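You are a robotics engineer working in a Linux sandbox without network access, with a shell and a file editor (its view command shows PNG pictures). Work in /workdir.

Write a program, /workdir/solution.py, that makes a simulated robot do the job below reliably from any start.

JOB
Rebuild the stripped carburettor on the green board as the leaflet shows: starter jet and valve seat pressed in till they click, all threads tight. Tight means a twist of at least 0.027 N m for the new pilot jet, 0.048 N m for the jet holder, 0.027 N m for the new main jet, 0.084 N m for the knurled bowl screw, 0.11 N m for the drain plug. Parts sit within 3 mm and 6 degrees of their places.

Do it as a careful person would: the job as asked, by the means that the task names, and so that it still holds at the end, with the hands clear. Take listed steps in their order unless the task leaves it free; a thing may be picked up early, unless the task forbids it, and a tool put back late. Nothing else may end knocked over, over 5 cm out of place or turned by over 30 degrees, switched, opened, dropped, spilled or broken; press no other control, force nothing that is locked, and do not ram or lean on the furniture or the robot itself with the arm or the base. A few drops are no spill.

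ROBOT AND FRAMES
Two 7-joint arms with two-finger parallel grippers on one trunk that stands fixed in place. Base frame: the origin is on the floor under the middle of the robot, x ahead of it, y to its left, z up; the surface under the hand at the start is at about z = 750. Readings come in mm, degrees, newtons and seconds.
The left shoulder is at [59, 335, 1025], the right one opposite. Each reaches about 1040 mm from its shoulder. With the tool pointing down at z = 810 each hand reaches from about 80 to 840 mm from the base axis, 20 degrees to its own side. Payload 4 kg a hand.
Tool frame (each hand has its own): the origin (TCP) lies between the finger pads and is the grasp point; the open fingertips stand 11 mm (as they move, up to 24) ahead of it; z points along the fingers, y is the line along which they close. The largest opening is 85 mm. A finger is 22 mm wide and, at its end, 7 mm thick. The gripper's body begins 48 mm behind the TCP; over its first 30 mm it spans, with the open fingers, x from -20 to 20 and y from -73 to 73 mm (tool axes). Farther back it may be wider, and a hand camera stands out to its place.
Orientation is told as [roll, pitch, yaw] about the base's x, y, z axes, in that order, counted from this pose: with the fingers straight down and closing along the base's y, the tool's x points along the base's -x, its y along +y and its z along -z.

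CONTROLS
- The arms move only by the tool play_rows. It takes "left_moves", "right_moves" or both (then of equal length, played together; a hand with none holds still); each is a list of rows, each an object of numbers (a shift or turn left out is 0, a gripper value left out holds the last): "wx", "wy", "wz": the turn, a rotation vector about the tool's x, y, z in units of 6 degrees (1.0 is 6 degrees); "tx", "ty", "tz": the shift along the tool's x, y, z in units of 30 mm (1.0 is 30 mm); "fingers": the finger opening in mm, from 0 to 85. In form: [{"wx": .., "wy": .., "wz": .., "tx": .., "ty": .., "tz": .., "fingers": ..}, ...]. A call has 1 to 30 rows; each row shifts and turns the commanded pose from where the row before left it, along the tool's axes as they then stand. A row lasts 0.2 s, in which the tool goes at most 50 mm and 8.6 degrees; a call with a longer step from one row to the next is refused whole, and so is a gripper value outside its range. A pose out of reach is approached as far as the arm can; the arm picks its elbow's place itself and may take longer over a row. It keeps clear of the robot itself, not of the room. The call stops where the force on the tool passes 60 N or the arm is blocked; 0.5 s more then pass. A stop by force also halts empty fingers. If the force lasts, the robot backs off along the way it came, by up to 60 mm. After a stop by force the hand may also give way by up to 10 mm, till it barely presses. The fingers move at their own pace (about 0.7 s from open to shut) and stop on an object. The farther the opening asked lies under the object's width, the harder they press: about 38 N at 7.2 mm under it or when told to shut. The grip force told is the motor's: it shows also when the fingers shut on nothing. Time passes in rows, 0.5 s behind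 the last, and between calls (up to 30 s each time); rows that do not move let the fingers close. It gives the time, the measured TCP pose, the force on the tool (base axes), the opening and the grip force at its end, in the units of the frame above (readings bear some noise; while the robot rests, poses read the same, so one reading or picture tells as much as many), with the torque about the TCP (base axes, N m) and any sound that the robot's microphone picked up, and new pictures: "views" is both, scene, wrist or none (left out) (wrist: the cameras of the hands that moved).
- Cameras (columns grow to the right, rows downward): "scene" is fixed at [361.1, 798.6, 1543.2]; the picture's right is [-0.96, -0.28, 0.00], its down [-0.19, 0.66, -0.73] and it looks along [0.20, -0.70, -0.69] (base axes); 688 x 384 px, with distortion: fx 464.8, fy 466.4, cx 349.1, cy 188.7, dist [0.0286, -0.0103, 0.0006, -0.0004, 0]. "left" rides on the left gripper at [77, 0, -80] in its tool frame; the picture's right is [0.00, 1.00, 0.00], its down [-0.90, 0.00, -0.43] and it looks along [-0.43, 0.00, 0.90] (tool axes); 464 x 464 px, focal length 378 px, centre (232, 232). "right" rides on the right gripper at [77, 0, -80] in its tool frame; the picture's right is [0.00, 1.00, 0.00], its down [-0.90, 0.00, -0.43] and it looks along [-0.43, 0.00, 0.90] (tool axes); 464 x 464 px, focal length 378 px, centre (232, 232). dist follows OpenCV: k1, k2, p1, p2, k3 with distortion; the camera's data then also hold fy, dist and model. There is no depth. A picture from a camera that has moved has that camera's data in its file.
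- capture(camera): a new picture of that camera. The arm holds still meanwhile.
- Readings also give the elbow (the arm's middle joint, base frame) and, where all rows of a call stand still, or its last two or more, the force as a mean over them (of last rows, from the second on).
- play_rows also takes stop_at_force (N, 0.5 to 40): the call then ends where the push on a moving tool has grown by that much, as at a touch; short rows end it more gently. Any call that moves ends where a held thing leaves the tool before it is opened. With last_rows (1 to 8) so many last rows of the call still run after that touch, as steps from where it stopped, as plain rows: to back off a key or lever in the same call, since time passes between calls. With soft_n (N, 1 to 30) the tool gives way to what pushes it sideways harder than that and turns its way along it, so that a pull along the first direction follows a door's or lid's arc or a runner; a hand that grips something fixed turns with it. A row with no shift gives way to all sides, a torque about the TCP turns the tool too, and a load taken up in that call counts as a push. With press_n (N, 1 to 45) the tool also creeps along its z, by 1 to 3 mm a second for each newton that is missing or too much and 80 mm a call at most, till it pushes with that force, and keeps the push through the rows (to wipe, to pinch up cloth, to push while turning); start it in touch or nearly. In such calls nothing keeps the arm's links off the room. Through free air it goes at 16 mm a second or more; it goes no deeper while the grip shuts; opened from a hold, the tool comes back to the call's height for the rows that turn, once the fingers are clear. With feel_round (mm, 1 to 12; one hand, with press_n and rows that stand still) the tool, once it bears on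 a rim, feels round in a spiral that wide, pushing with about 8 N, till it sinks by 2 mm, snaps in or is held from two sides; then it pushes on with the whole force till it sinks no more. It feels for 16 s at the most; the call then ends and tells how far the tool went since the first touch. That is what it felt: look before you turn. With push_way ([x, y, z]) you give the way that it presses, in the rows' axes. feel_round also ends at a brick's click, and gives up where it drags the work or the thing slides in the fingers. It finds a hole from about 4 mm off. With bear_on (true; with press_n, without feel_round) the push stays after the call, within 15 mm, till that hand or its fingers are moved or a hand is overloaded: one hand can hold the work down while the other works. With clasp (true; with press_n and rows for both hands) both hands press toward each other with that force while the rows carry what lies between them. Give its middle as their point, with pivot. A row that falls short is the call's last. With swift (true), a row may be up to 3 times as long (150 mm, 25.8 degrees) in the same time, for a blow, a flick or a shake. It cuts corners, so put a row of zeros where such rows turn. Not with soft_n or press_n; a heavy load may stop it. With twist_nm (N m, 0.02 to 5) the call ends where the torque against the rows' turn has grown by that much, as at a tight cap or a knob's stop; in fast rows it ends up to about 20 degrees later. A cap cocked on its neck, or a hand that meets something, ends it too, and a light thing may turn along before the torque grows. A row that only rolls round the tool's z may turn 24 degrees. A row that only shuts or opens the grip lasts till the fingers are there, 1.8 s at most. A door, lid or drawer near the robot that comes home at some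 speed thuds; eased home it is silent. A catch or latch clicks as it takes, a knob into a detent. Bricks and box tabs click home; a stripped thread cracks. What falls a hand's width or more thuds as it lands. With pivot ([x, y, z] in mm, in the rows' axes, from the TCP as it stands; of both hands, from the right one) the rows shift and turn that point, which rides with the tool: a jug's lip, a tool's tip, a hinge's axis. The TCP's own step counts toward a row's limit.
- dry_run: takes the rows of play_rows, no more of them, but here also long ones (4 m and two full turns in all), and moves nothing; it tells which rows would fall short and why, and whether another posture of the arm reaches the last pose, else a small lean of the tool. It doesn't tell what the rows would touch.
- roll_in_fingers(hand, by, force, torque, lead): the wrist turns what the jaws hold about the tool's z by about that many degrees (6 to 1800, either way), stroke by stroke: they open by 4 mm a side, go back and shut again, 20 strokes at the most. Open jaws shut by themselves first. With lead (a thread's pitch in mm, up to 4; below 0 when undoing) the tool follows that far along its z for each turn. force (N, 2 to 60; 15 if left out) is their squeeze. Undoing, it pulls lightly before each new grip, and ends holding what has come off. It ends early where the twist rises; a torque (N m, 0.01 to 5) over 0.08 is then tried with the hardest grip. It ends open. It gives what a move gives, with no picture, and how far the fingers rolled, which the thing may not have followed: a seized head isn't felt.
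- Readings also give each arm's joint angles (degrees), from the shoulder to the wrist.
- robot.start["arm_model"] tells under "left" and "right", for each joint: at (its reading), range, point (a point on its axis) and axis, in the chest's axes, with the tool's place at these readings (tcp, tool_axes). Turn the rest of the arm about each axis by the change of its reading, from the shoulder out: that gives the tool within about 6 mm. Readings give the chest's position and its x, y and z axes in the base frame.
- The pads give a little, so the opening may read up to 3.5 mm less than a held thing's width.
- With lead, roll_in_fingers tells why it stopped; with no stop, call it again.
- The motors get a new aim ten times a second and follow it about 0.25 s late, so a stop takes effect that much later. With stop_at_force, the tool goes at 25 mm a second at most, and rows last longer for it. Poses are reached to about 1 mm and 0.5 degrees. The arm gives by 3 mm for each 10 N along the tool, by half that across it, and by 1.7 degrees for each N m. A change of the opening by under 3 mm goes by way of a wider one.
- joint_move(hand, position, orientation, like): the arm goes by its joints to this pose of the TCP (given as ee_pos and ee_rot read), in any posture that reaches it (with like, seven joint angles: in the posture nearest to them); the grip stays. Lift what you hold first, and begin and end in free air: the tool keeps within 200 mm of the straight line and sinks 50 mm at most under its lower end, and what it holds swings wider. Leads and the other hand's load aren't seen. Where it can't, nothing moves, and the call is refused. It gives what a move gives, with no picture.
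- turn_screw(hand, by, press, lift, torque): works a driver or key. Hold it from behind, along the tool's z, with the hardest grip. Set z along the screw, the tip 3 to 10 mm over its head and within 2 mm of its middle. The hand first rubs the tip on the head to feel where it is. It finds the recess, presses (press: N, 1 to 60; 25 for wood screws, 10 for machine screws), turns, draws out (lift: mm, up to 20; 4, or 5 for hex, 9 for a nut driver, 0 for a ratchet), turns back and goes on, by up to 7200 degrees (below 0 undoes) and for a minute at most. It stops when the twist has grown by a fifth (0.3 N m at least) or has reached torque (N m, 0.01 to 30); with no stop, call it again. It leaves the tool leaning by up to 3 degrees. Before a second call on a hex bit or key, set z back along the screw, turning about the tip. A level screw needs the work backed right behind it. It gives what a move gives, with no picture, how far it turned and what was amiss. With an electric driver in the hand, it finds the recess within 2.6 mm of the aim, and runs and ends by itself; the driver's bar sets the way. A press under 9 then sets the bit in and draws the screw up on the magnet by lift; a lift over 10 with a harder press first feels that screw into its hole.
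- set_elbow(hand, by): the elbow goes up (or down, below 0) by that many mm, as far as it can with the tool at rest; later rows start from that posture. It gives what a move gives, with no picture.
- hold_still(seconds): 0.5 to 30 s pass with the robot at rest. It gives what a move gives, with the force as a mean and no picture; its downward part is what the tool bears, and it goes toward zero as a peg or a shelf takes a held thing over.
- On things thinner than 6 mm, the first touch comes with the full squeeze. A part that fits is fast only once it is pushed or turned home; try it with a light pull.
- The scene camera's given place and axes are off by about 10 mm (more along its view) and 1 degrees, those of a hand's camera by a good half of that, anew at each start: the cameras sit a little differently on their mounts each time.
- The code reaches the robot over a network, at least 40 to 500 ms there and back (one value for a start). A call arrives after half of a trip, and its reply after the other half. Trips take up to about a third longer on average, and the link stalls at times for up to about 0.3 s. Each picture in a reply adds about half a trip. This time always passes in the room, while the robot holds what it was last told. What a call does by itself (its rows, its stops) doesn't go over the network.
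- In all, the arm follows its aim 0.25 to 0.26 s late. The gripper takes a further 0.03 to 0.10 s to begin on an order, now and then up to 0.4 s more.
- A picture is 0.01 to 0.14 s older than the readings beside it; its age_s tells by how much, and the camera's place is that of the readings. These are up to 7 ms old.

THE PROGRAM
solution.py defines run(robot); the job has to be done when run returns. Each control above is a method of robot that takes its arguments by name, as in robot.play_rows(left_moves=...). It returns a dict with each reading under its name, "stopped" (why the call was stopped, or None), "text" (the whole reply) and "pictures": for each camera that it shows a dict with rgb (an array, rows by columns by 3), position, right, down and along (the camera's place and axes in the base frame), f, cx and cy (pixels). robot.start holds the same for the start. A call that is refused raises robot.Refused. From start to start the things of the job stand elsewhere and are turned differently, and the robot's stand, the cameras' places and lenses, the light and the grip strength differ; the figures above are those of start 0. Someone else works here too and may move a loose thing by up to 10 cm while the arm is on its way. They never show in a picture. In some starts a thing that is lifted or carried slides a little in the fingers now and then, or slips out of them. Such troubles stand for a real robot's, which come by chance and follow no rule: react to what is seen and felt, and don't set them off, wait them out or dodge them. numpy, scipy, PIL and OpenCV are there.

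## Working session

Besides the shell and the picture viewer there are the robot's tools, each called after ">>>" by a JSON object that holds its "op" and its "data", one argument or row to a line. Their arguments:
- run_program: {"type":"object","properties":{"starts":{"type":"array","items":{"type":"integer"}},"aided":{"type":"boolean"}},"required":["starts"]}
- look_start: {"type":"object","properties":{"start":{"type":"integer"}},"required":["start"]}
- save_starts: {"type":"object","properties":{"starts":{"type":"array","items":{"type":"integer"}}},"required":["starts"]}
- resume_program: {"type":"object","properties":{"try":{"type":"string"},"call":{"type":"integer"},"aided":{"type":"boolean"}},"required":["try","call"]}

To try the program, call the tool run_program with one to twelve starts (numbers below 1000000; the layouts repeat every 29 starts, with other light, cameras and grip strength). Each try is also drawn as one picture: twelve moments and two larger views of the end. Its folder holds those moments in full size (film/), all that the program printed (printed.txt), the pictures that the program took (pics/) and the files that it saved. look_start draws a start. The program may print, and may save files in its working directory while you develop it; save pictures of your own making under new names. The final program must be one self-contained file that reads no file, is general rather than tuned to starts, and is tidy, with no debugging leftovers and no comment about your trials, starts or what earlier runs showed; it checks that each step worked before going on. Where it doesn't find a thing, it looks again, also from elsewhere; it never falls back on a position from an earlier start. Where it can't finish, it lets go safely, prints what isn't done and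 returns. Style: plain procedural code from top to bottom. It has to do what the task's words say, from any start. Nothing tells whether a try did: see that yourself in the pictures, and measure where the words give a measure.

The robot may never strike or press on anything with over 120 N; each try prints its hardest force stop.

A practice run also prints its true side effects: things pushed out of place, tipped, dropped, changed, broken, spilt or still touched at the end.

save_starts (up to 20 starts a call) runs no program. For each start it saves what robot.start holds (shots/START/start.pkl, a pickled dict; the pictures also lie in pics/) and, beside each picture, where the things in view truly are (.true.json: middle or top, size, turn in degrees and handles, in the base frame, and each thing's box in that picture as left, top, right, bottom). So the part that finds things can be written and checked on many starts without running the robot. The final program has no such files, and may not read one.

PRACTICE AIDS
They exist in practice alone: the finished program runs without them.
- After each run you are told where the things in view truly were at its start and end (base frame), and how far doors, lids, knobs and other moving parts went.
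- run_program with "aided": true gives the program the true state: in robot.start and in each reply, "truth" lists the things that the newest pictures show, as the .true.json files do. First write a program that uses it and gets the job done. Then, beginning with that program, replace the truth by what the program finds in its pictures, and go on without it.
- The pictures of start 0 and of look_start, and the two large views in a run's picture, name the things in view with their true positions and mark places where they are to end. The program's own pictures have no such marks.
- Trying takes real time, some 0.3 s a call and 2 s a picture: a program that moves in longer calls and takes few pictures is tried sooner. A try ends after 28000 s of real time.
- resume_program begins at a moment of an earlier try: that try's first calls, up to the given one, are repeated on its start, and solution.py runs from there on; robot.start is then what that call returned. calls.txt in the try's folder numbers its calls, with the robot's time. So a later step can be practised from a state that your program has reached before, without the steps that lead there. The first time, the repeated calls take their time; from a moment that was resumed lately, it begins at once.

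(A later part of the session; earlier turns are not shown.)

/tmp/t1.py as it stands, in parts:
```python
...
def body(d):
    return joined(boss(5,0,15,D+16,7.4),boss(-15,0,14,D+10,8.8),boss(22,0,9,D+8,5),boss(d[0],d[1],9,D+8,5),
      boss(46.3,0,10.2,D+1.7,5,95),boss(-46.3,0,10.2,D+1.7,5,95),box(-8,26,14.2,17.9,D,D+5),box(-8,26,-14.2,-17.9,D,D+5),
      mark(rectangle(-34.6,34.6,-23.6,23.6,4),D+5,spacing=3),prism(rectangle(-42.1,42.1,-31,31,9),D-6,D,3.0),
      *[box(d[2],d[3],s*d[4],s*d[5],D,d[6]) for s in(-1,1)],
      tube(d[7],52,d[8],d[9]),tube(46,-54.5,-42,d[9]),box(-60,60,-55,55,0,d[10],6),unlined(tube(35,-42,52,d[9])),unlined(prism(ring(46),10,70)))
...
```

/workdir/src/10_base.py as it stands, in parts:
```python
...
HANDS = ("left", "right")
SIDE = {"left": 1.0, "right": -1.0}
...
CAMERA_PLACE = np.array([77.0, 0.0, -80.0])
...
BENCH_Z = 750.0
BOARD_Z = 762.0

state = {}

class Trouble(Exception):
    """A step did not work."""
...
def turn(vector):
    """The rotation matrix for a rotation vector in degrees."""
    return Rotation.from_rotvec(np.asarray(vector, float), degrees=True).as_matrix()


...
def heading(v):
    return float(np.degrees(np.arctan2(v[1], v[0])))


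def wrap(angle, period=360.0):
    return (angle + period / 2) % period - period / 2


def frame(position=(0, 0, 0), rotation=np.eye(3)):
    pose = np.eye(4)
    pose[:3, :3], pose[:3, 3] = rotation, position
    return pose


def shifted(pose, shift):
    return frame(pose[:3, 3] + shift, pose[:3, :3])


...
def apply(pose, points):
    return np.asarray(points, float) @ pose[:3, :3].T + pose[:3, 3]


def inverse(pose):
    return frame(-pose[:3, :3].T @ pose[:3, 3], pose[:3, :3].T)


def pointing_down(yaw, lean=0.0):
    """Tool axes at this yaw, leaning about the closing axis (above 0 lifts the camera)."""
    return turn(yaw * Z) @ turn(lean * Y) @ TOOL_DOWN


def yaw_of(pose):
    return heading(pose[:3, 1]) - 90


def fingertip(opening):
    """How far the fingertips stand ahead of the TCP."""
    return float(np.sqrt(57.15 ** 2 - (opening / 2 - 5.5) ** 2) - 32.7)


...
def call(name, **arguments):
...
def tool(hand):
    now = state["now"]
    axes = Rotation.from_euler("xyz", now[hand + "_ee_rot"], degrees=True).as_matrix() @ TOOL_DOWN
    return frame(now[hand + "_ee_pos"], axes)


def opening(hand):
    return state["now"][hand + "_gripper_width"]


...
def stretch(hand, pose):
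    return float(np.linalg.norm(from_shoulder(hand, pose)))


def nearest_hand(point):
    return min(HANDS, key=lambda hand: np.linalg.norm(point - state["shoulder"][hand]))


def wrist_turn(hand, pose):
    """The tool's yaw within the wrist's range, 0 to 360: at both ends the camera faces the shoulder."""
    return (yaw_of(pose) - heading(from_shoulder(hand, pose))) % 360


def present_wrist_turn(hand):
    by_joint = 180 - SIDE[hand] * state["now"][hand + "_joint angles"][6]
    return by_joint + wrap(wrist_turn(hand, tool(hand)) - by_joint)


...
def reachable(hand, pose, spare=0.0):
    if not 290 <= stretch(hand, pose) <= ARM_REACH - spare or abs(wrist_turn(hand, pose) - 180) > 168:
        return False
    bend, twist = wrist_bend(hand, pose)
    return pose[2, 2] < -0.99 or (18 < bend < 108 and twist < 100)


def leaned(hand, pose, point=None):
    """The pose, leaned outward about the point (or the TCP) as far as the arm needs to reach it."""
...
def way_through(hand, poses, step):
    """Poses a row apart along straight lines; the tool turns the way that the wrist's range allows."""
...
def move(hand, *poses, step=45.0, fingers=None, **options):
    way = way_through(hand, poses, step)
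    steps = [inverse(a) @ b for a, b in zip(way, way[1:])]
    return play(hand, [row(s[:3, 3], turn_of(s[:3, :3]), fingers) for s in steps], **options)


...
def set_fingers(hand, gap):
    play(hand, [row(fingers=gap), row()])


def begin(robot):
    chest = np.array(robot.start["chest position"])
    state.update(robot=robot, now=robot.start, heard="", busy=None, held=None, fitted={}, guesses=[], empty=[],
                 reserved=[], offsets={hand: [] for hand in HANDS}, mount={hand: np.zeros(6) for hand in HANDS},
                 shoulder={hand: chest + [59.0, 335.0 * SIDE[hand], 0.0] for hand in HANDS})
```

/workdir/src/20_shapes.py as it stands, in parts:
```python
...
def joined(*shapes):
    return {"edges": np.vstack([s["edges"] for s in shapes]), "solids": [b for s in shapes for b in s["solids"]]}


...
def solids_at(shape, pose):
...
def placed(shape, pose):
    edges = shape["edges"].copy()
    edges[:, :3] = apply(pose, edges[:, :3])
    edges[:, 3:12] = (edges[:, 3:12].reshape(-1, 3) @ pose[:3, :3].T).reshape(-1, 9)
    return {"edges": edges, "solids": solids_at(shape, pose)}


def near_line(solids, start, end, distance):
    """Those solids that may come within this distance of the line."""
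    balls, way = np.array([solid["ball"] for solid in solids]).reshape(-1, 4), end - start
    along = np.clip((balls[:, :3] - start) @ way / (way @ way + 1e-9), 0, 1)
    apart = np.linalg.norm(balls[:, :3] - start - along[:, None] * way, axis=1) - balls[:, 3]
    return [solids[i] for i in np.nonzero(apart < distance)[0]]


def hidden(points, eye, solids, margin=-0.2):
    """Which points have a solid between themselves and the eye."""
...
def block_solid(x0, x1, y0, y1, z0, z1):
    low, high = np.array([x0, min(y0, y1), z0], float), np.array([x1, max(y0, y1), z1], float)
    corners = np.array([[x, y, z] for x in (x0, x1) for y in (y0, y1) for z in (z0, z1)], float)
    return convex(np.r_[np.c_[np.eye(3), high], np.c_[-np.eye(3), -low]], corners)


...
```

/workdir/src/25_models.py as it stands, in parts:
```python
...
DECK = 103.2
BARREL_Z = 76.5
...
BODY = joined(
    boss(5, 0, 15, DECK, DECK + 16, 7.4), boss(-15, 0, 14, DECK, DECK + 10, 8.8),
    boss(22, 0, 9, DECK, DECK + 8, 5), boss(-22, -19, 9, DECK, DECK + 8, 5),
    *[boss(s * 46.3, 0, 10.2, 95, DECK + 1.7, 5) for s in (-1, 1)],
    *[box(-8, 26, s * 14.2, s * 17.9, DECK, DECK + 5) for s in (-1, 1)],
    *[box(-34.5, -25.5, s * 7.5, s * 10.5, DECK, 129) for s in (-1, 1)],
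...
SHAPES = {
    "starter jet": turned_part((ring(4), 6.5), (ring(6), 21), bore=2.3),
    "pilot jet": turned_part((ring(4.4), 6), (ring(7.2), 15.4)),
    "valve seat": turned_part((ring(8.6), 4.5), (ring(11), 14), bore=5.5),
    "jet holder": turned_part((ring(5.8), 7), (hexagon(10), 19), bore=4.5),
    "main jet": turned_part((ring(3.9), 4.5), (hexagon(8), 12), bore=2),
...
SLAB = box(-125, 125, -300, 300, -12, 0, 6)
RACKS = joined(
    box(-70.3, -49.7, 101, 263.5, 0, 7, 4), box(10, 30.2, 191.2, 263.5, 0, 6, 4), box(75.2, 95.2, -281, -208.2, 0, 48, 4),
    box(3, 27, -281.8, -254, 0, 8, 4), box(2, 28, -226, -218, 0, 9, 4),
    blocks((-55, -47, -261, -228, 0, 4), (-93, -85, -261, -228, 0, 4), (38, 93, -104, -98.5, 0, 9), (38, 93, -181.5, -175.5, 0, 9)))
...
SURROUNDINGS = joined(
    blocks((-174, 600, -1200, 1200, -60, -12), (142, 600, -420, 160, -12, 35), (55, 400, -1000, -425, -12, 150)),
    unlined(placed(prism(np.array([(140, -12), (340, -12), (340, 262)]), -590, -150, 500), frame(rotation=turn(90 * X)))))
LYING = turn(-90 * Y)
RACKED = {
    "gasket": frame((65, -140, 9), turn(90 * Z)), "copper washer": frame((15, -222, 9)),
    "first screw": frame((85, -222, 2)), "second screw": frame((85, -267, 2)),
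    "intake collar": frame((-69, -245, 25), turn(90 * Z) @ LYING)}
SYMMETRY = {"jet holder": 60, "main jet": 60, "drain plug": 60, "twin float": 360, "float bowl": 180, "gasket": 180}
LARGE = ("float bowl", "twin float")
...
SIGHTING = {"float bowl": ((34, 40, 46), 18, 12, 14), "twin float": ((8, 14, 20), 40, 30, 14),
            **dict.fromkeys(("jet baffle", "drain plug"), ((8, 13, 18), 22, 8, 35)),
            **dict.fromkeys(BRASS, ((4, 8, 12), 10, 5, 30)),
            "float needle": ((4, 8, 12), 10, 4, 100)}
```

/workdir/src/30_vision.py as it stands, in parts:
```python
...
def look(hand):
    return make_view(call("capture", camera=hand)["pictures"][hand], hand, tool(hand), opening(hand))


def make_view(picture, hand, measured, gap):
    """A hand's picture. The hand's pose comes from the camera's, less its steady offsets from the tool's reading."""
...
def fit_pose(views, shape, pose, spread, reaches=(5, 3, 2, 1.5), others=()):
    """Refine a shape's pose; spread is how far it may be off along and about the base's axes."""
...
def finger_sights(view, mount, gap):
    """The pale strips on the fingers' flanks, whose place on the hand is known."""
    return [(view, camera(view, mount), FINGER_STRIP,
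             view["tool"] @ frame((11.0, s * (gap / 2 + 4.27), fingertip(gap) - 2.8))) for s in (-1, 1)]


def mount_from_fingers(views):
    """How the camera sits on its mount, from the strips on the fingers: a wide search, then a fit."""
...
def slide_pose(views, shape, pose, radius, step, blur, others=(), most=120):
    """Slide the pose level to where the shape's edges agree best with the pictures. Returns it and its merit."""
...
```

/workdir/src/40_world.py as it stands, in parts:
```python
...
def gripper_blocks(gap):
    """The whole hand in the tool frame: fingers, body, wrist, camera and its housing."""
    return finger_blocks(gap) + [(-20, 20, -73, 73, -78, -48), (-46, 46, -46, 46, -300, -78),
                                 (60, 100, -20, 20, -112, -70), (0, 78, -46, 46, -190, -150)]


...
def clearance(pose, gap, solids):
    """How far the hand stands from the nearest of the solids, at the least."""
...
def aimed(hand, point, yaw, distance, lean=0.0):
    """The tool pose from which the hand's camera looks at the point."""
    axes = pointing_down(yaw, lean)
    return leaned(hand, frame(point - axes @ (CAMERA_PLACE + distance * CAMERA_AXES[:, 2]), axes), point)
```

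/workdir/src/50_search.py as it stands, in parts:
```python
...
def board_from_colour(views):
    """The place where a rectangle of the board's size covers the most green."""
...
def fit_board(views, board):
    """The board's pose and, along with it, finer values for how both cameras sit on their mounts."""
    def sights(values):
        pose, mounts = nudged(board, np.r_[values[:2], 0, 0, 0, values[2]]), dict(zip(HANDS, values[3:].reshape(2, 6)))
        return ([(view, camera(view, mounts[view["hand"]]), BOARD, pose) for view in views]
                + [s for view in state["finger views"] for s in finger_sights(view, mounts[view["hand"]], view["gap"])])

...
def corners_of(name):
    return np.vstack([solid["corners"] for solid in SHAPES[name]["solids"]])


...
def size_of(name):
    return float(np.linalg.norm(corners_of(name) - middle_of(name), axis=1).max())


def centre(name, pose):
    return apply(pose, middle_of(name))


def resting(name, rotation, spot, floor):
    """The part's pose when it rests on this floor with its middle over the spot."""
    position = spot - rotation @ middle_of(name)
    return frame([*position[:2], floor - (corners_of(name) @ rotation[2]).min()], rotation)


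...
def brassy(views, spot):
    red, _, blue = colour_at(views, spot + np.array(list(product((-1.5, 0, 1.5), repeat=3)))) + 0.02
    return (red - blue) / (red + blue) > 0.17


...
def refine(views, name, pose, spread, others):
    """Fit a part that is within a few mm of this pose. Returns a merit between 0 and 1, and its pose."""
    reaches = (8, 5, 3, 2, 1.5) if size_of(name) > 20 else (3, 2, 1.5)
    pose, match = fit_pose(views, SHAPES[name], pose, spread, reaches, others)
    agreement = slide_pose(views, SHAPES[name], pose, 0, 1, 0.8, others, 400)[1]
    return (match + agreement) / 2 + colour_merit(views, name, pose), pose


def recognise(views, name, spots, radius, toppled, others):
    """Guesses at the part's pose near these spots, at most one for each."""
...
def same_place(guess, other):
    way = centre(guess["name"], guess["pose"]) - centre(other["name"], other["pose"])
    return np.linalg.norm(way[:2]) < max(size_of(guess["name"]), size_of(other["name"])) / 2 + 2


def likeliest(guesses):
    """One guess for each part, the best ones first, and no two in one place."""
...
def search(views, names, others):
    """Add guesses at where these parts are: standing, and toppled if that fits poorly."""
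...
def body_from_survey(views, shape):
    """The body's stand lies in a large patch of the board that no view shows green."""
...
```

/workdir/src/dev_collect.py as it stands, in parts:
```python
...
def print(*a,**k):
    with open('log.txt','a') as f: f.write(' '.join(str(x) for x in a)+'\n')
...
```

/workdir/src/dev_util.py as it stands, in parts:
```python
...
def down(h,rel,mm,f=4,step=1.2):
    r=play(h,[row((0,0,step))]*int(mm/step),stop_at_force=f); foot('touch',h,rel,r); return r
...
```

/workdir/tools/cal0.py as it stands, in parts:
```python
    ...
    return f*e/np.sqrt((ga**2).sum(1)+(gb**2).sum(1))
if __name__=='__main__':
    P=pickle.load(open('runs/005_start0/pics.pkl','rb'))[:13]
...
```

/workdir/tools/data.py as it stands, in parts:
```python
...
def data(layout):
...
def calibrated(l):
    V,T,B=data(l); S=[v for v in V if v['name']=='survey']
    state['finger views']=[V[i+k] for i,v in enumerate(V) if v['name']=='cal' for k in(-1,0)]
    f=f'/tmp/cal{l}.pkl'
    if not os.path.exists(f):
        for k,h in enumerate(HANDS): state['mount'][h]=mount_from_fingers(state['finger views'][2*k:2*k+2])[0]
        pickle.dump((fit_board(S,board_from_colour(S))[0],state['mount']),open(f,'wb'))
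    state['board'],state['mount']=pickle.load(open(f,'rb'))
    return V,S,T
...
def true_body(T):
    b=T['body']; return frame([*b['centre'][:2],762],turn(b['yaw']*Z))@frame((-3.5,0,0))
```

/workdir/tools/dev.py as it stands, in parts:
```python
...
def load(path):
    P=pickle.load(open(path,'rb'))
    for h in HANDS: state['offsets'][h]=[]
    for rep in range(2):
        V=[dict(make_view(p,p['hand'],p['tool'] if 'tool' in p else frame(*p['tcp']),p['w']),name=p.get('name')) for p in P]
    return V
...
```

View /workdir/start0/pics/000_scene.png

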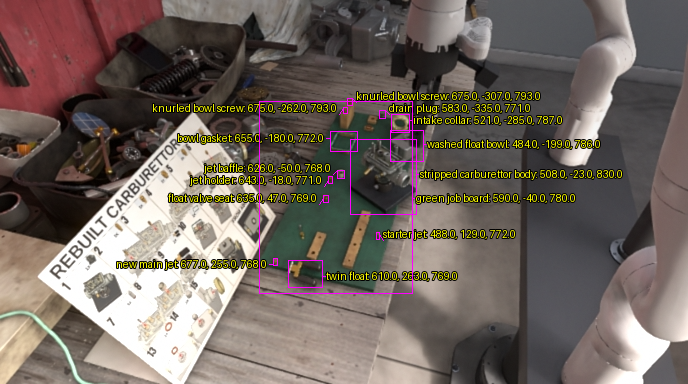

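```bash
cd /workdir; export OMP_NUM_THREADS=1 OPENBLAS_NUM_THREADS=1
cat > /tmp/b.py <<'EOF'
exec(open('/workdir/tools/data.py').read())
for l in range(29):
    V,T,B=data(l); st=state['robot'].start
    begin(state['robot'])
    vs=[make_view(st['pictures'][h],h,tool(h),opening(h)) for h in HANDS]
    b=board_from_colour(vs); d=inverse(B)@b; Bp=true_body(T); q=inverse(B)@Bp
    print(l,'board',B[:2,3],'yaw %.1f'%yaw_of(B),'rough err',d[:2,3],'%.1f'%yaw_of(d),'body rel',q[:2,3],'yaw %.0f'%yaw_of(Bp),'dist',[round(np.linalg.norm((Bp[:3,3]-state['shoulder'][h])[:2])) for h in HANDS])
EOF
python3 /tmp/b.py; python3 - <<'EOF'
exec(open('/workdir/tools/data.py').read())
V,T,B=data(9)
for k in ('pilot jet','main jet','float bowl','intake collar','body'): print(T[k])
print(T.keys())
EOF
```

```text
0 board [590. -40.] yaw 0.0 rough err [ 4. -2.] 0.0 body rel [-78.97  15.25] yaw -210 dist [578, 548]
1 board [590. -40.] yaw 0.0 rough err [0. 2.] 0.0 body rel [25.  -0.5] yaw -90 dist [671, 629]
2 board [640. -90.] yaw 0.0 rough err [-6. -4.] 0.0 body rel [47.75 74.97] yaw -240 dist [720, 705]
3 board [640.  10.] yaw 0.0 rough err [-9.2   1.99] -2.0 body rel [25.  -0.5] yaw -90 dist [688, 697]
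4 board [640.  10.] yaw 0.0 rough err [ 2. -4.] 0.0 body rel [63.58 23.73] yaw -12 dist [711, 743]
5 board [590. 110.] yaw 0.0 rough err [4. 0.] 0.0 body rel [61.49 73.53] yaw -262 dist [611, 787]
6 board [640.  10.] yaw 0.0 rough err [-6.  4.] 0.0 body rel [-57.2  12. ] yaw -121 dist [610, 634]
7 board [590.  60.] yaw 0.0 rough err [-12.  -6.] 0.0 body rel [86.88  5.5 ] yaw -88 dist [674, 736]
8 board [640. -40.] yaw 0.0 rough err [-10.   6.] 0.0 body rel [25.  -0.5] yaw -90 dist [713, 674]
9 board [640. -40.] yaw 0.0 rough err [-6.  2.] 0.0 body rel [25.  -0.5] yaw -90 dist [713, 674]
10 board [640.  60.] yaw 0.0 rough err [-0.95 -5.14] -1.0 body rel [25.  -0.5] yaw -90 dist [666, 723]
11 board [640.  10.] yaw 0.0 rough err [-9.78 -3.  ] -1.0 body rel [25.  -0.5] yaw -90 dist [688, 697]
12 board [590.  10.] yaw 0.0 rough err [-4.05 -1.77] 1.0 body rel [25.  -0.5] yaw -90 dist [644, 654]
13 board [640. -40.] yaw 0.0 rough err [-10.87   4.02] -2.0 body rel [68.53 11.85] yaw -244 dist [744, 718]
14 board [540. -40.] yaw 0.0 rough err [-6. -2.] 0.0 body rel [ 47.5  -18.12] yaw 2 dist [659, 597]
15 board [690. -90.] yaw 0.0 rough err [-14.25  -4.22] 1.0 body rel [25.  -0.5] yaw -90 dist [782, 700]
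16 board [540.  10.] yaw 0.0 rough err [2. 0.] 0.0 body rel [ -54.69 -105.86] yaw -161 dist [606, 489]
17 board [679.45  94.11] yaw -1.0 rough err [-9.38 -4.28] 1.0 body rel [-69.87  16.26] yaw -27 dist [594, 709]
18 board [577.  53.] yaw 0.0 rough err [-7.68 -9.06] 1.0 body rel [-44.94  15.7 ] yaw -151 dist [543, 622]
19 board [640.  60.] yaw 0.0 rough err [-6. -2.] 0.0 body rel [-46.73  14.25] yaw -159 dist [594, 673]
20 board [640. -40.] yaw 0.0 rough err [-5.08 -6.93] 1.0 body rel [-74.14  11.31] yaw -71 dist [624, 592]
21 board [640. -90.] yaw 0.0 rough err [-6.  0.] 0.0 body rel [-0.47 -2.57] yaw -7 dist [721, 629]
22 board [640. 110.] yaw 0.0 rough err [-10.  -8.] 0.0 body rel [79.24 13.49] yaw -94 dist [693, 804]
23 board [590. -40.] yaw 0.0 rough err [-8. -2.] 0.0 body rel [60.02 10.65] yaw -253 dist [694, 665]
24 board [540.  10.] yaw 0.0 rough err [-5.77 -1.32] -1.0 body rel [35.31 21.51] yaw -265 dist [599, 633]
25 board [640.  60.] yaw 0.0 rough err [-6.  2.] 0.0 body rel [-53.43  15.52] yaw -46 dist [588, 668]
26 board [640.  60.] yaw 0.0 rough err [-4.94 -5.07] -1.0 body rel [31.85 14.47] yaw 26 dist [666, 737]
27 board [540.  60.] yaw 0.0 rough err [-7.02  3.31] 1.0 body rel [-1.51 33.24] yaw -176 dist [537, 643]
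28 board [632.93   7.18] yaw -2.0 rough err [-5.58  5.8 ] -1.0 body rel [-28.99  28.32] yaw -89 dist [622, 660]
{'name': 'new pilot jet', 'centre': [497.0, 256.0, 754.0], 'size': [7.0, 7.0, 15.0], 'yaw': 89.0, 'tilt': 90, 'foot_top_z': [749.0, 758.0]}
{'name': 'new main jet', 'centre': [484.0, -153.0, 756.0], 'size': [9.0, 8.0, 12.0], 'yaw': -52.0, 'tilt': 180, 'foot_top_z': [750.0, 762.0]}
{'name': 'washed float bowl', 'centre': [583.0, -197.0, 786.0], 'size': [102.0, 58.0, 47.0], 'yaw': 74.0, 'tilt': 0, 'foot_top_z': [762.0, 809.0]}
{'name': 'intake collar', 'centre': [571.0, -285.0, 787.0], 'size': [50.0, 50.0, 14.0], 'yaw': 180.0, 'tilt': 90, 'foot_top_z': [761.0, 813.0]}
{'name': 'stripped carburettor body', 'centre': [665.0, -44.0, 830.0], 'size': [128.0, 110.0, 136.0], 'yaw': -90.0, 'tilt': 0, 'foot_top_z': [762.0, 898.0]}
dict_keys(['body', 'float needle', 'twin float', 'jet baffle', 'gasket', 'float bowl', 'copper washer', 'intake collar', 'pilot jet', 'starter jet', 'valve seat', 'jet holder', 'main jet', 'drain plug', 'knurled bowl screw-260.0', 'knurled bowl screw-310.0', 'green job board', 'brake shoe', 'fuel tap lever', 'emery stick', 'fuel tap', 'carburettor leaflet'])
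```

```bash
cd /workdir
python3 - <<'EOF'
import re
s=open('src/50_search.py').read()
s=s.replace("return (red - blue) / (red + blue) > 0.17","return (red - blue) / (red + blue) > 0.1")
open('src/50_search.py','w').write(s)
s=open('src/10_base.py').read()
s=s.replace('''    state.update(robot=robot, now=robot.start, heard="", busy=None, held=None, fitted={}, guesses=[], empty=[],
                 reserved=[], offsets={hand: [] for hand in HANDS}, mount={hand: np.zeros(6) for hand in HANDS},
''','''    state.update(robot=robot, now=robot.start, heard="", busy=None, held=None, body=None, fitted={}, guesses=[], empty=[],
                 calibration={}, offsets={hand: [] for hand in HANDS}, mount={hand: np.zeros(6) for hand in HANDS},
''')
s=s.replace("BOARD_Z = 762.0\n","BOARD_Z = 762.0\nSAFE_Z = 938.0\n")
open('src/10_base.py','w').write(s)
s=open('src/50_search.py').read()
s=s.replace('''+ [s for view in state["finger views"] for s in finger_sights(view, mounts[view["hand"]], view["gap"])])''',
'''+ [s for hand, pair in state["calibration"].items() for view in pair for s in finger_sights(view, mounts[hand], view["gap"])])''')
open('src/50_search.py','w').write(s)
s=open('tools/data.py').read()
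s=s.replace("""    f=f'/tmp/cal{l}.pkl'""","""    state['calibration']={'left':state['finger views'][:2],'right':state['finger views'][2:]}
    f=f'/tmp/cal{l}.pkl'""")
open('tools/data.py','w').write(s)
EOF
cat >> src/25_models.py <<'EOF'

SCREWS = ("first screw", "second screw")
COLLAR = "intake collar"
# In the leaflet's order. The part's axis in the body's frame, then the height of its foot over the deck:
# when it is home, where it first meets something, and how far the fingers take it.
PLACES = {
    "starter jet": ((-22, -19), 1.8, 8, 4), "pilot jet": ((22, 0), 2.8, 8, 7), "valve seat": ((-15, 0), 5.3, 10, 7),
    "jet holder": ((5, 0), 8.3, 16, 13), "main jet": ((5, 0), 22.9, 28, 27.5), "float needle": ((-15, 0), 10.1, 19.3, 12.8),
    "jet baffle": ((5, 0), 16.2, 35, 16.2), "twin float": ((-1.1, 0), 5.9, 27, 5.9), "gasket": ((0, 0), 0, 35, 3),
    "float bowl": ((0, 0), 2.5, 36, 2.5), "first screw": ((46.4, 0), -5.1, 40.5, 29), "second screw": ((-46.4, 0), -5.1, 40.5, 29),
    "copper washer": ((0, 0), 47.5, 51.5, 51), "drain plug": ((0, 0), 42.8, 49.5, 47), COLLAR: ((0, 0), 60.9, 74.3, 60.9)}
# The width between the fingers, the fingertips' place in the part's frame, and how far the fingers keep to one side.
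GRIPS = {
    "starter jet": (6, 12 * Z, 6), "pilot jet": (7.2, 8.5 * Z, 6), "valve seat": (11, 7 * Z, 3.3),
    "jet holder": (10, 12 * Z, 0), "main jet": (8, 6.3 * Z, 0), "float needle": (4.9, 6.5 * Z, 2.2),
    "jet baffle": (17.4, 4 * Z, 0), "twin float": (45, 8 * X + 8 * Z, 0), "gasket": (59.5, -3 * Z, 0),
    "float bowl": (58.4, 20 * Z, 0), **dict.fromkeys(SCREWS, (12.7, 50 * Z, 0)), "copper washer": (17, -2.5 * Z, 0),
    "drain plug": (13.7, 10.5 * Z, 0), COLLAR: (49.5, 0 * Z, 0)}
PRESSED = ("starter jet", "valve seat")
# The pitch, the degrees from the first thread to the seat, and the twist to tighten with.
THREADS = {"pilot jet": (0.7, 2450, 0.05), "jet holder": (0.75, 2160, 0.09), "main jet": (0.7, 2170, 0.075),
           **dict.fromkeys(SCREWS, (0.7, 2235, 0.115)), "drain plug": (1.0, 1800, 0.16)}
EOF
cat > src/60_travel.py <<'EOF'


# ---------------------------------------------------------------- what stands where, and ways around it

def assembly():
    """The body with those of the fitted parts that can be seen."""
    names = list(state["fitted"])
    names = names[names.index("float bowl"):] if "float bowl" in names else names
    return joined(BODY, *[placed(SHAPES[name], state["fitted"][name]) for name in names])


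def fixtures():
    return solids_at(RACKS, state["board"]) + (solids_at(assembly(), state["body"]) if state["body"] is not None else [])


def loose_solids(apart_from=None):
    return [solid for name, guess in likeliest(state["guesses"]).items() if name != apart_from
            for solid in solids_at(SHAPES[name], guess["pose"])]


def obstacles(apart_from=None):
    return solids_at(SLAB, state["board"]) + solids_at(SURROUNDINGS, state["board"]) + fixtures() + loose_solids(apart_from)


def raised(hand, pose):
    """The pose, lifted till the hand and its load are above everything on the board."""
    corners = [block_solid(*block)["corners"] for block in gripper_blocks(0)]
    if state["held"]:
        corners.append(apply(state["held"]["grip"], corners_of(state["held"]["name"])))
    return leaned(hand, shifted(pose, max(SAFE_Z - apply(pose, np.vstack(corners))[:, 2].min(), 0) * Z))


def travel(hand, goal, fingers=None):
    """Go to the goal: straight if the hand is empty and the way is clear, else up, across and down."""
    if state["busy"] not in (None, hand):
        park(state["busy"])
    state["busy"] = hand
    gaps, solids = (opening(hand), fingers or opening(hand)), obstacles()
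    if not state["held"] and all(clearance(pose, gap, solids) > 8 for pose in way_through(hand, [goal], 25) for gap in gaps):
        move(hand, goal, fingers=fingers)
    else:
        move(hand, raised(hand, tool(hand)))
        move(hand, raised(hand, goal), goal, fingers=fingers)


def park(hand):
    """Take the hand aside, and the arm back to its plain posture if it has strayed from that."""
    place = np.array([400.0, 540.0 * SIDE[hand], 1010.0])
    yaw = heading(place - state["shoulder"][hand]) + 90 * SIDE[hand]
    move(hand, raised(hand, tool(hand)))
    joints = np.array(state["now"][hand + "_joint angles"])
    if joints[1] > 0 and joints[5] > 0 and abs(joints[[0, 2, 4]]).max() < 100:
        move(hand, frame(place, pointing_down(yaw)))
    else:
        move(hand, leaned(hand, shifted(tool(hand), 60 * Z)))
        call("joint_move", hand=hand, position=place.tolist(), orientation=[0.0, 0.0, wrap(yaw)],
             like=[-30.0, 20.0, 0.0, 90.0, 0.0, 70.0, 90.0])
    state["busy"] = None


# ---------------------------------------------------------------- looking

def calibrate(hand, view):
    """Find how the camera sits on the hand, from this view and one with the fingers nearly shut."""
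    set_fingers(hand, 20)
    pair = [view, look(hand)]
    mount, match = mount_from_fingers(pair)
    if match > 0.7:
        state["mount"][hand], state["calibration"][hand] = mount, pair


def survey(distance=300, around=None):
    """Pictures of the board and the bench beside it, or of the part of them around a point."""
    views, inset = [], 0.6 * (300 - distance)
    for hand in sorted(HANDS, key=lambda hand: hand != state["busy"]):
        ys = SIDE[hand] * np.arange(0.185 * distance, 420, 0.385 * distance)
        for x, y, far in [(-inset, y, False) for y in ys[::-1]] + [(inset - 30, y, True) for y in ys]:
            point = apply(state["board"], [x, y, 0])
            if around is not None and abs(point[1] - around[1]) > 140:
                continue
            yaw = 180 if far else SIDE[hand] * max(0, SIDE[hand] * heading(point - state["shoulder"][hand]) + 22)
            solids, poses = obstacles(), [aimed(hand, point, yaw, d) for d in range(distance, 301, 20)]
            travel(hand, next((pose for pose in poses if clearance(pose, 85, solids) > 12), poses[-1]), 85)
            views.append(look(hand))
            if hand not in state["calibration"] and abs(y) < 200:
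                calibrate(hand, views[-1])
    return views


def look_closely(hand, points, hiding, distance=165):
    """Two pictures of the points, from two sides, past the solids that could hide them."""
    point, solids, present = points.mean(0), obstacles(), present_wrist_turn(hand)
    azimuth = heading(point - state["shoulder"][hand])
    for farther, lean in product((0, 35, 85, 135), (0, 20)):
        poses = {u: aimed(hand, point, azimuth + u, distance + farther, lean) for u in range(30, 331, 20)}
        good = [u for u, pose in poses.items() if reachable(hand, pose) and clearance(pose, 85, solids) > 10
                and not hidden(points, apply(pose, CAMERA_PLACE), hiding, 0).any()]
        pairs = [(0.3 * abs(a - present) + abs(abs(a - b) - 80), a, b) for a, b in product(good, good) if abs(a - b) >= 40]
        if pairs:
            views = []
            for u in min(pairs)[1:]:
                travel(hand, poses[u], 85)
                views.append(look(hand))
            return views
    raise Trouble("there is no free sight of the place")


def find_body():
    for distance in (300, 260):
        views = survey(distance)
        state["board"], _ = fit_board(views, board_from_colour(views))
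        pose, match = body_from_survey(views, assembly())
        if match > 0.28:
            state["body"] = pose
            return views
    raise Trouble("the carburettor's body was not found")


def refit_body(views, others=()):
    pose, match = fit_pose(views, assembly(), state["body"], [3, 3, 0.1, 0.02, 0.02, 3], (8, 5, 3, 2, 1.5), others)
    if match < 0.25:
        raise Trouble("the body is not where it was")
    state["body"] = pose


def unfitted():
    return [name for name in PLACES if name not in state["fitted"]]


def forget(name, pose):
    """Drop all guesses at the place where this part is thought to be."""
    state["guesses"] = [guess for guess in state["guesses"] if not same_place(guess, {"name": name, "pose": pose})]


def inspect(guess):
    """Replace the guesses at this place by what a close look shows there."""
    name, pose = guess["name"], guess["pose"]
    spot, large = centre(name, pose), size_of(name) > 20
    forget(name, pose)
    hiding = fixtures() + loose_solids()
    state["guesses"].append(guess)
    points = spot + np.array([[0, 0, 10], [0, 0, 25]] if large else [[0, 0, 0], [0, 0, 4]])
    try:
        views = look_closely(nearest_hand(spot), points, hiding, 200 if large else 165)
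    finally:
        forget(name, pose)
    others, found = fixtures(), []
    if guess.get("known"):
        pose = slide_pose(views, SHAPES[name], pose, 8, 1, 1.5, others)[0]
        merit, pose = refine(views, name, pose, guess["known"], others)
        found.append({"name": name, "pose": pose, "merit": merit + 0.3 * (merit > 0.3), "known": guess["known"]})
    kinds = [name] if large or name in RACKED else [kind for kind in unfitted() if kind not in RACKED and kind not in LARGE]
    for toppled in (False, True):
        if not any(guess["merit"] > 0.55 for guess in found):
            found += [guess for kind in kinds for guess in recognise(views, kind, [spot], 9 if large else 6, toppled, others)]
    state["guesses"] += [dict(guess, close=True) for guess in found
                         if guess["merit"] > (0.28 if guess["name"] == "float needle" else 0.34)]


def find(name):
    """The part's pose from a close look. If it is not where it was thought to be, search again, wider and closer."""
    last = likeliest(state["guesses"]).get(name)
    around = centre(name, last["pose"]) if last else None
    for guess in state["guesses"]:
        guess["close"] = False
    for distance, place in ((None, None), (260, around), (300, None), (200, None)):
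        if distance:
            search(survey(distance, place), [name], fixtures())
        for _ in range(6):
            guess = likeliest(state["guesses"]).get(name)
            if guess is None:
                break
            if guess.get("close"):
                return guess["pose"]
            inspect(guess)
    raise Trouble("it was not found")
EOF
cat > src/70_plan.py <<'EOF'


# ---------------------------------------------------------------- planning grips

def home(name, foot=None):
    """The part's pose in the body's frame when it is home, or on its way there with its foot at this height."""
    (x, y), final = PLACES[name][:2]
    foot = final if foot is None else foot
    if name == COLLAR:
        return frame((foot, 0, BARREL_Z), turn(180 * Z) @ LYING)
    pose = frame((x, y, DECK + foot))
    if name != "float bowl" and "float bowl" in state["fitted"]:
        return state["fitted"]["float bowl"] @ inverse(home("float bowl")) @ pose
    return pose


def holding(name, lean, offset, rise=0.0):
    """The tool's pose in the part's frame."""
    width, point, _ = GRIPS[name]
    axes = pointing_down(0, lean)
    if name == COLLAR:
        return frame(-axes @ [0, 0, fingertip(width) - 7], axes)
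    rise += max(8.5 * np.sin(np.radians(abs(lean))) - 1.5, 0)
    return frame(point + rise * Z - axes @ [offset, 0, fingertip(width)], axes)


def fitting_holds(name):
    """The holds with which the part can be put in its place, each with a cost."""
    offset = GRIPS[name][2]
    if name == COLLAR:
        return [(abs(lean - 65) / 10, holding(name, sign * lean, 0)) for lean in (73, 65, 55, 45, 30) for sign in (-1, 1)]
    leans = (0,) if name in PRESSED or name in THREADS and name not in SCREWS else (0, -10, 10, -20, 20)
    return [(abs(lean) / 5, frame(rotation=turn(spin * Z)) @ holding(name, lean, side))
            for lean in leans for side in {offset, -offset} for spin in range(0, SYMMETRY.get(name, 1), 180)]


def carrying_holds(name):
    """The holds with which a small part can be taken to a handier spot."""
    return [(abs(lean) / 8 + abs(offset) / 4 + rise / 2, holding(name, lean, offset, rise))
            for lean, offset, rise in product((0, -15, 15, -30, 30), (0, -5, 5, -8, 8), (0, 2))]


def spins(pose, period):
    return [pose @ frame(rotation=turn(spin * Z)) for spin in range(0, 360, period)]


def open_width(name):
    return GRIPS[name][0] * (1.16 if SYMMETRY.get(name) == 60 else 1) + (12 if size_of(name) > 24 else 7)


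def best_poses(name, poses, gap, solids, way, preferred_turn=None):
    """For each hand the cost of the best of these tool poses, and that pose. The hand comes and goes by this way."""
    best = {}
    for pose in poses:
        hands = [hand for hand in HANDS if reachable(hand, pose, 2) and reachable(hand, shifted(pose, way))]
        if hands:
            near = near_line(solids, pose[:3, 3], apply(pose, -300 * Z), 120)
            room = min(clearance(pose, width, near) for width in (gap, GRIPS[name][0]))
            for hand in hands if room > 0.3 else ():
                turning = abs(wrist_turn(hand, pose) - (preferred_turn or present_wrist_turn(hand)))
                cost = 8 / min(room + 1, 9) + turning / (60 if preferred_turn else 300) + max(stretch(hand, pose) - 690, 0) / 20
                best[hand] = min(best.get(hand, (np.inf, None)), (cost, pose), key=lambda option: option[0])
    return best


def lift_of(name):
    return 60 * Z if name in SCREWS else 25 * Z


def plan(name, pose, targets, holds, way, preferred_turn=None, hands=HANDS):
    """The best way to take the part from its pose to one of the targets, or None."""
    solids, options = obstacles(name), []
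    sides = [pose, pose @ frame(rotation=turn(180 * X))] if name == COLLAR else [pose]
    for cost, hold in sorted(holds, key=lambda hold: hold[0]):
        if options and cost > min(option["cost"] for option in options) - 2:
            break
        lies = [spun for side in sides for spun in spins(side, SYMMETRY.get(name, 15))]
        picks = best_poses(name, [lie @ hold for lie in lies], open_width(name), solids, lift_of(name))
        if picks.keys() & set(hands):
            puts = best_poses(name, [target @ hold for target in targets], GRIPS[name][0] + 4, solids, way, preferred_turn)
            options += [{"cost": cost + picks[hand][0] + puts[hand][0] + 0.5 * (hand != state["busy"]), "hand": hand,
                         "pick": picks[hand][1], "put": puts[hand][1], "grip": inverse(hold)}
                        for hand in picks.keys() & puts.keys() & set(hands)]
    return min(options, key=lambda option: option["cost"], default=None)


def way_out(name, body):
    return body[:3, 0] if name == COLLAR else Z


def plan_fitting(name, pose):
    body, (_, _, mouth, held) = state["body"], PLACES[name]
    period = 360 if name == COLLAR else SYMMETRY[name] if SYMMETRY.get(name, 0) > 60 else 15
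    rolled = name in THREADS and name not in SCREWS and not GRIPS[name][2]
    return plan(name, pose, spins(body @ home(name, held + 1.5), period), fitting_holds(name),
                (mouth - held + 12) * way_out(name, body), 335 if rolled else None)
EOF
cat > /tmp/p.py <<'EOF'
exec(open('/workdir/tools/data.py').read())
import pickle
def setup(l):
    V,S,T=calibrated(l); G,Bp=pickle.load(open(f'/tmp/F{l}.pkl','rb'))
    state['body']=Bp; state['guesses']=[]
    for n in SIGHTING:
        t=T[n]; c=np.array(t['centre'],float)
        R=sorted([g for g in G if g['name']==n and np.linalg.norm(centre(n,g['pose'])-c)<5],key=lambda g:-g['merit'])
        if R and t['tilt']>3: p=R[0]['pose']
        elif R and R[0]['pose'][2,2]>.99: p=R[0]['pose']
        else: p=resting(n,np.eye(3),c,762 if t['foot_top_z'][0]>756 else 750)
        state['guesses'].append(dict(name=n,pose=p,merit=1))
    for n,p in RACKED.items(): state['guesses'].append(dict(name=n,pose=state['board']@p,merit=1))
    return T
if __name__=='__main__':
  for l in eval(sys.argv[1]):
    T=setup(l); out=[]; t0=time.time()
    for n in PLACES:
        g=likeliest(state['guesses']).get(n)
        p=plan_fitting(n,g['pose']) if g else None
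        out.append('%s:%s'%(n.replace('float ','').replace('jet ','')[:3],'%s%.1f'%(p['hand'][0],p['cost']) if p else '-----'))
        state['guesses']=[x for x in state['guesses'] if x['name']!=n]; state['fitted'][n]=home(n)
    print(l,' '.join(out),'%.0fs'%(time.time()-t0),flush=True)
EOF
export OMP_NUM_THREADS=1 OPENBLAS_NUM_THREADS=1; ls /tmp/F*.pkl | wc -l; (python3 /tmp/p.py "range(0,15)" > /tmp/o1 2>&1 & python3 /tmp/p.py "range(15,29)" > /tmp/o2 2>&1; wait); cat /tmp/o1 /tmp/o2
```

```text
29
0 sta:l3.1 pil:l3.1 val:r5.1 hol:l2.6 mai:l2.7 nee:l5.4 baf:r4.3 twi:l3.8 gas:r5.3 bow:r3.0 fir:r3.1 sec:r3.0 cop:r6.4 dra:r2.9 int:r3.4 6s
1 sta:r2.9 pil:r3.4 val:----- hol:l3.0 mai:l3.3 nee:----- baf:l4.8 twi:r4.7 gas:r6.1 bow:r3.3 fir:r3.1 sec:r3.5 cop:r6.3 dra:r2.5 int:r4.1 5s
2 sta:----- pil:----- val:----- hol:----- mai:----- nee:r11.0 baf:l7.6 twi:l5.8 gas:----- bow:----- fir:r5.9 sec:r6.3 cop:----- dra:----- int:l5.8 5s
3 sta:l2.9 pil:l7.7 val:l7.4 hol:l4.0 mai:----- nee:l6.2 baf:l7.2 twi:l5.6 gas:----- bow:l5.3 fir:r5.7 sec:r6.8 cop:----- dra:----- int:r4.0 6s
4 sta:----- pil:----- val:----- hol:----- mai:----- nee:l10.1 baf:l6.9 twi:l5.4 gas:----- bow:l5.4 fir:r9.0 sec:r6.2 cop:----- dra:----- int:----- 5s
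5 sta:l2.9 pil:l3.5 val:l5.1 hol:l2.5 mai:l3.1 nee:----- baf:l4.3 twi:l8.1 gas:l6.1 bow:l3.1 fir:l7.7 sec:l7.9 cop:l6.9 dra:l2.4 int:l4.6 6s
6 sta:l2.9 pil:r3.6 val:l5.3 hol:l2.5 mai:l2.6 nee:----- baf:l4.1 twi:l4.0 gas:r5.6 bow:r3.2 fir:r3.0 sec:r5.7 cop:r6.4 dra:r2.5 int:l4.0 5s
7 sta:l2.9 pil:l5.5 val:l5.3 hol:l3.7 mai:l3.6 nee:l5.6 baf:l5.0 twi:l4.5 gas:----- bow:l3.9 fir:r6.4 sec:r8.0 cop:----- dra:l3.7 int:r4.0 5s
8 sta:r2.9 pil:r3.2 val:----- hol:----- mai:----- nee:r10.5 baf:l7.6 twi:r4.1 gas:r6.4 bow:r3.4 fir:r3.7 sec:r5.7 cop:r7.4 dra:r4.2 int:r4.1 5s
9 sta:l4.3 pil:----- val:----- hol:r2.9 mai:----- nee:r8.1 baf:r4.7 twi:----- gas:r6.3 bow:r3.6 fir:r3.6 sec:r5.7 cop:r7.4 dra:r3.8 int:r4.0 4s
10 sta:l2.9 pil:l3.8 val:l5.0 hol:l3.4 mai:l3.2 nee:l5.2 baf:l4.6 twi:l3.5 gas:----- bow:l3.1 fir:r5.7 sec:r7.7 cop:----- dra:----- int:r4.0 5s
11 sta:l2.9 pil:----- val:l6.4 hol:l4.0 mai:----- nee:l6.2 baf:l7.2 twi:l5.5 gas:----- bow:l5.1 fir:r5.7 sec:r6.7 cop:----- dra:----- int:r4.0 5s
12 sta:l2.9 pil:r3.1 val:l5.0 hol:l2.5 mai:r2.6 nee:l5.2 baf:l5.3 twi:l4.2 gas:r6.0 bow:r3.1 fir:r3.0 sec:r5.7 cop:r5.9 dra:r2.7 int:r4.0 5s
13 sta:----- pil:----- val:----- hol:----- mai:----- nee:r11.6 baf:l8.4 twi:l7.1 gas:----- bow:l7.5 fir:r6.7 sec:r6.9 cop:----- dra:----- int:l5.6 4s
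14 sta:l5.6 pil:r2.8 val:l5.0 hol:r2.6 mai:r2.9 nee:----- baf:l4.1 twi:l3.4 gas:r5.8 bow:l2.7 fir:r3.1 sec:r3.0 cop:r6.4 dra:r2.5 int:----- 5s
15 sta:r5.1 pil:----- val:----- hol:----- mai:----- nee:l11.0 baf:r8.1 twi:----- gas:----- bow:r6.0 fir:r5.8 sec:r6.8 cop:----- dra:----- int:r4.1 4s
16 sta:r3.3 pil:l2.9 val:l4.8 hol:l2.4 mai:r2.7 nee:l5.0 baf:l4.2 twi:l4.0 gas:----- bow:r3.3 fir:r3.0 sec:r3.1 cop:r5.8 dra:l2.3 int:----- 6s
17 sta:l3.8 pil:l4.2 val:l5.3 hol:l2.6 mai:l2.6 nee:l6.8 baf:l5.4 twi:l6.6 gas:----- bow:l3.5 fir:r7.7 sec:r5.7 cop:----- dra:----- int:----- 6s
18 sta:l3.9 pil:l2.9 val:l5.1 hol:----- mai:l3.3 nee:l5.1 baf:l4.6 twi:r2.9 gas:r5.7 bow:l3.0 fir:r3.0 sec:r4.2 cop:r5.8 dra:r2.6 int:l4.0 6s
19 sta:l3.3 pil:----- val:l4.8 hol:l7.5 mai:----- nee:l9.9 baf:l4.1 twi:l3.7 gas:r5.8 bow:r4.1 fir:r3.4 sec:r6.6 cop:r6.8 dra:l4.2 int:r3.2 6s
20 sta:l3.3 pil:l3.1 val:l6.4 hol:l2.5 mai:l3.4 nee:r7.3 baf:l5.3 twi:r5.4 gas:r5.4 bow:r3.1 fir:r3.0 sec:r3.0 cop:r6.3 dra:r2.8 int:r3.9 5s
21 sta:r5.7 pil:r3.1 val:r5.0 hol:r2.8 mai:r2.7 nee:l9.3 baf:r4.0 twi:l5.8 gas:r5.3 bow:r3.1 fir:r5.8 sec:r3.1 cop:r6.4 dra:r2.6 int:----- 5s
22 sta:l3.0 pil:l7.0 val:l6.3 hol:----- mai:----- nee:l6.6 baf:l7.7 twi:l7.2 gas:----- bow:l5.9 fir:l8.3 sec:----- cop:----- dra:----- int:r4.8 5s
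23 sta:r4.5 pil:r3.8 val:----- hol:r2.7 mai:r2.9 nee:r5.6 baf:l7.4 twi:l4.3 gas:r6.0 bow:r3.3 fir:r5.7 sec:r3.8 cop:r6.9 dra:r4.0 int:l4.7 5s
24 sta:l3.8 pil:r3.7 val:----- hol:l2.5 mai:l2.7 nee:l5.8 baf:l4.4 twi:l2.7 gas:r5.3 bow:r2.7 fir:r3.8 sec:r3.0 cop:r5.9 dra:r2.5 int:l4.8 4s
25 sta:l3.1 pil:l3.2 val:l5.2 hol:l2.6 mai:l2.6 nee:l5.4 baf:l5.1 twi:l3.7 gas:r5.7 bow:r3.2 fir:r5.7 sec:r4.1 cop:r6.6 dra:r3.9 int:r8.3 5s
26 sta:l3.8 pil:l3.9 val:l5.5 hol:l2.9 mai:l5.0 nee:l5.0 baf:l4.5 twi:l3.2 gas:----- bow:l3.3 fir:r9.4 sec:r5.7 cop:----- dra:----- int:----- 5s
27 sta:l3.3 pil:r2.8 val:l4.9 hol:r2.5 mai:l3.1 nee:----- baf:l4.1 twi:l3.5 gas:r5.2 bow:l2.8 fir:r3.0 sec:r5.7 cop:r5.8 dra:r2.7 int:r3.2 4s
28 sta:l2.9 pil:l3.2 val:----- hol:r3.3 mai:r3.3 nee:l5.2 baf:l4.3 twi:l4.1 gas:r5.5 bow:r2.8 fir:r3.0 sec:r5.7 cop:r6.2 dra:r3.4 int:r4.0 5s
```

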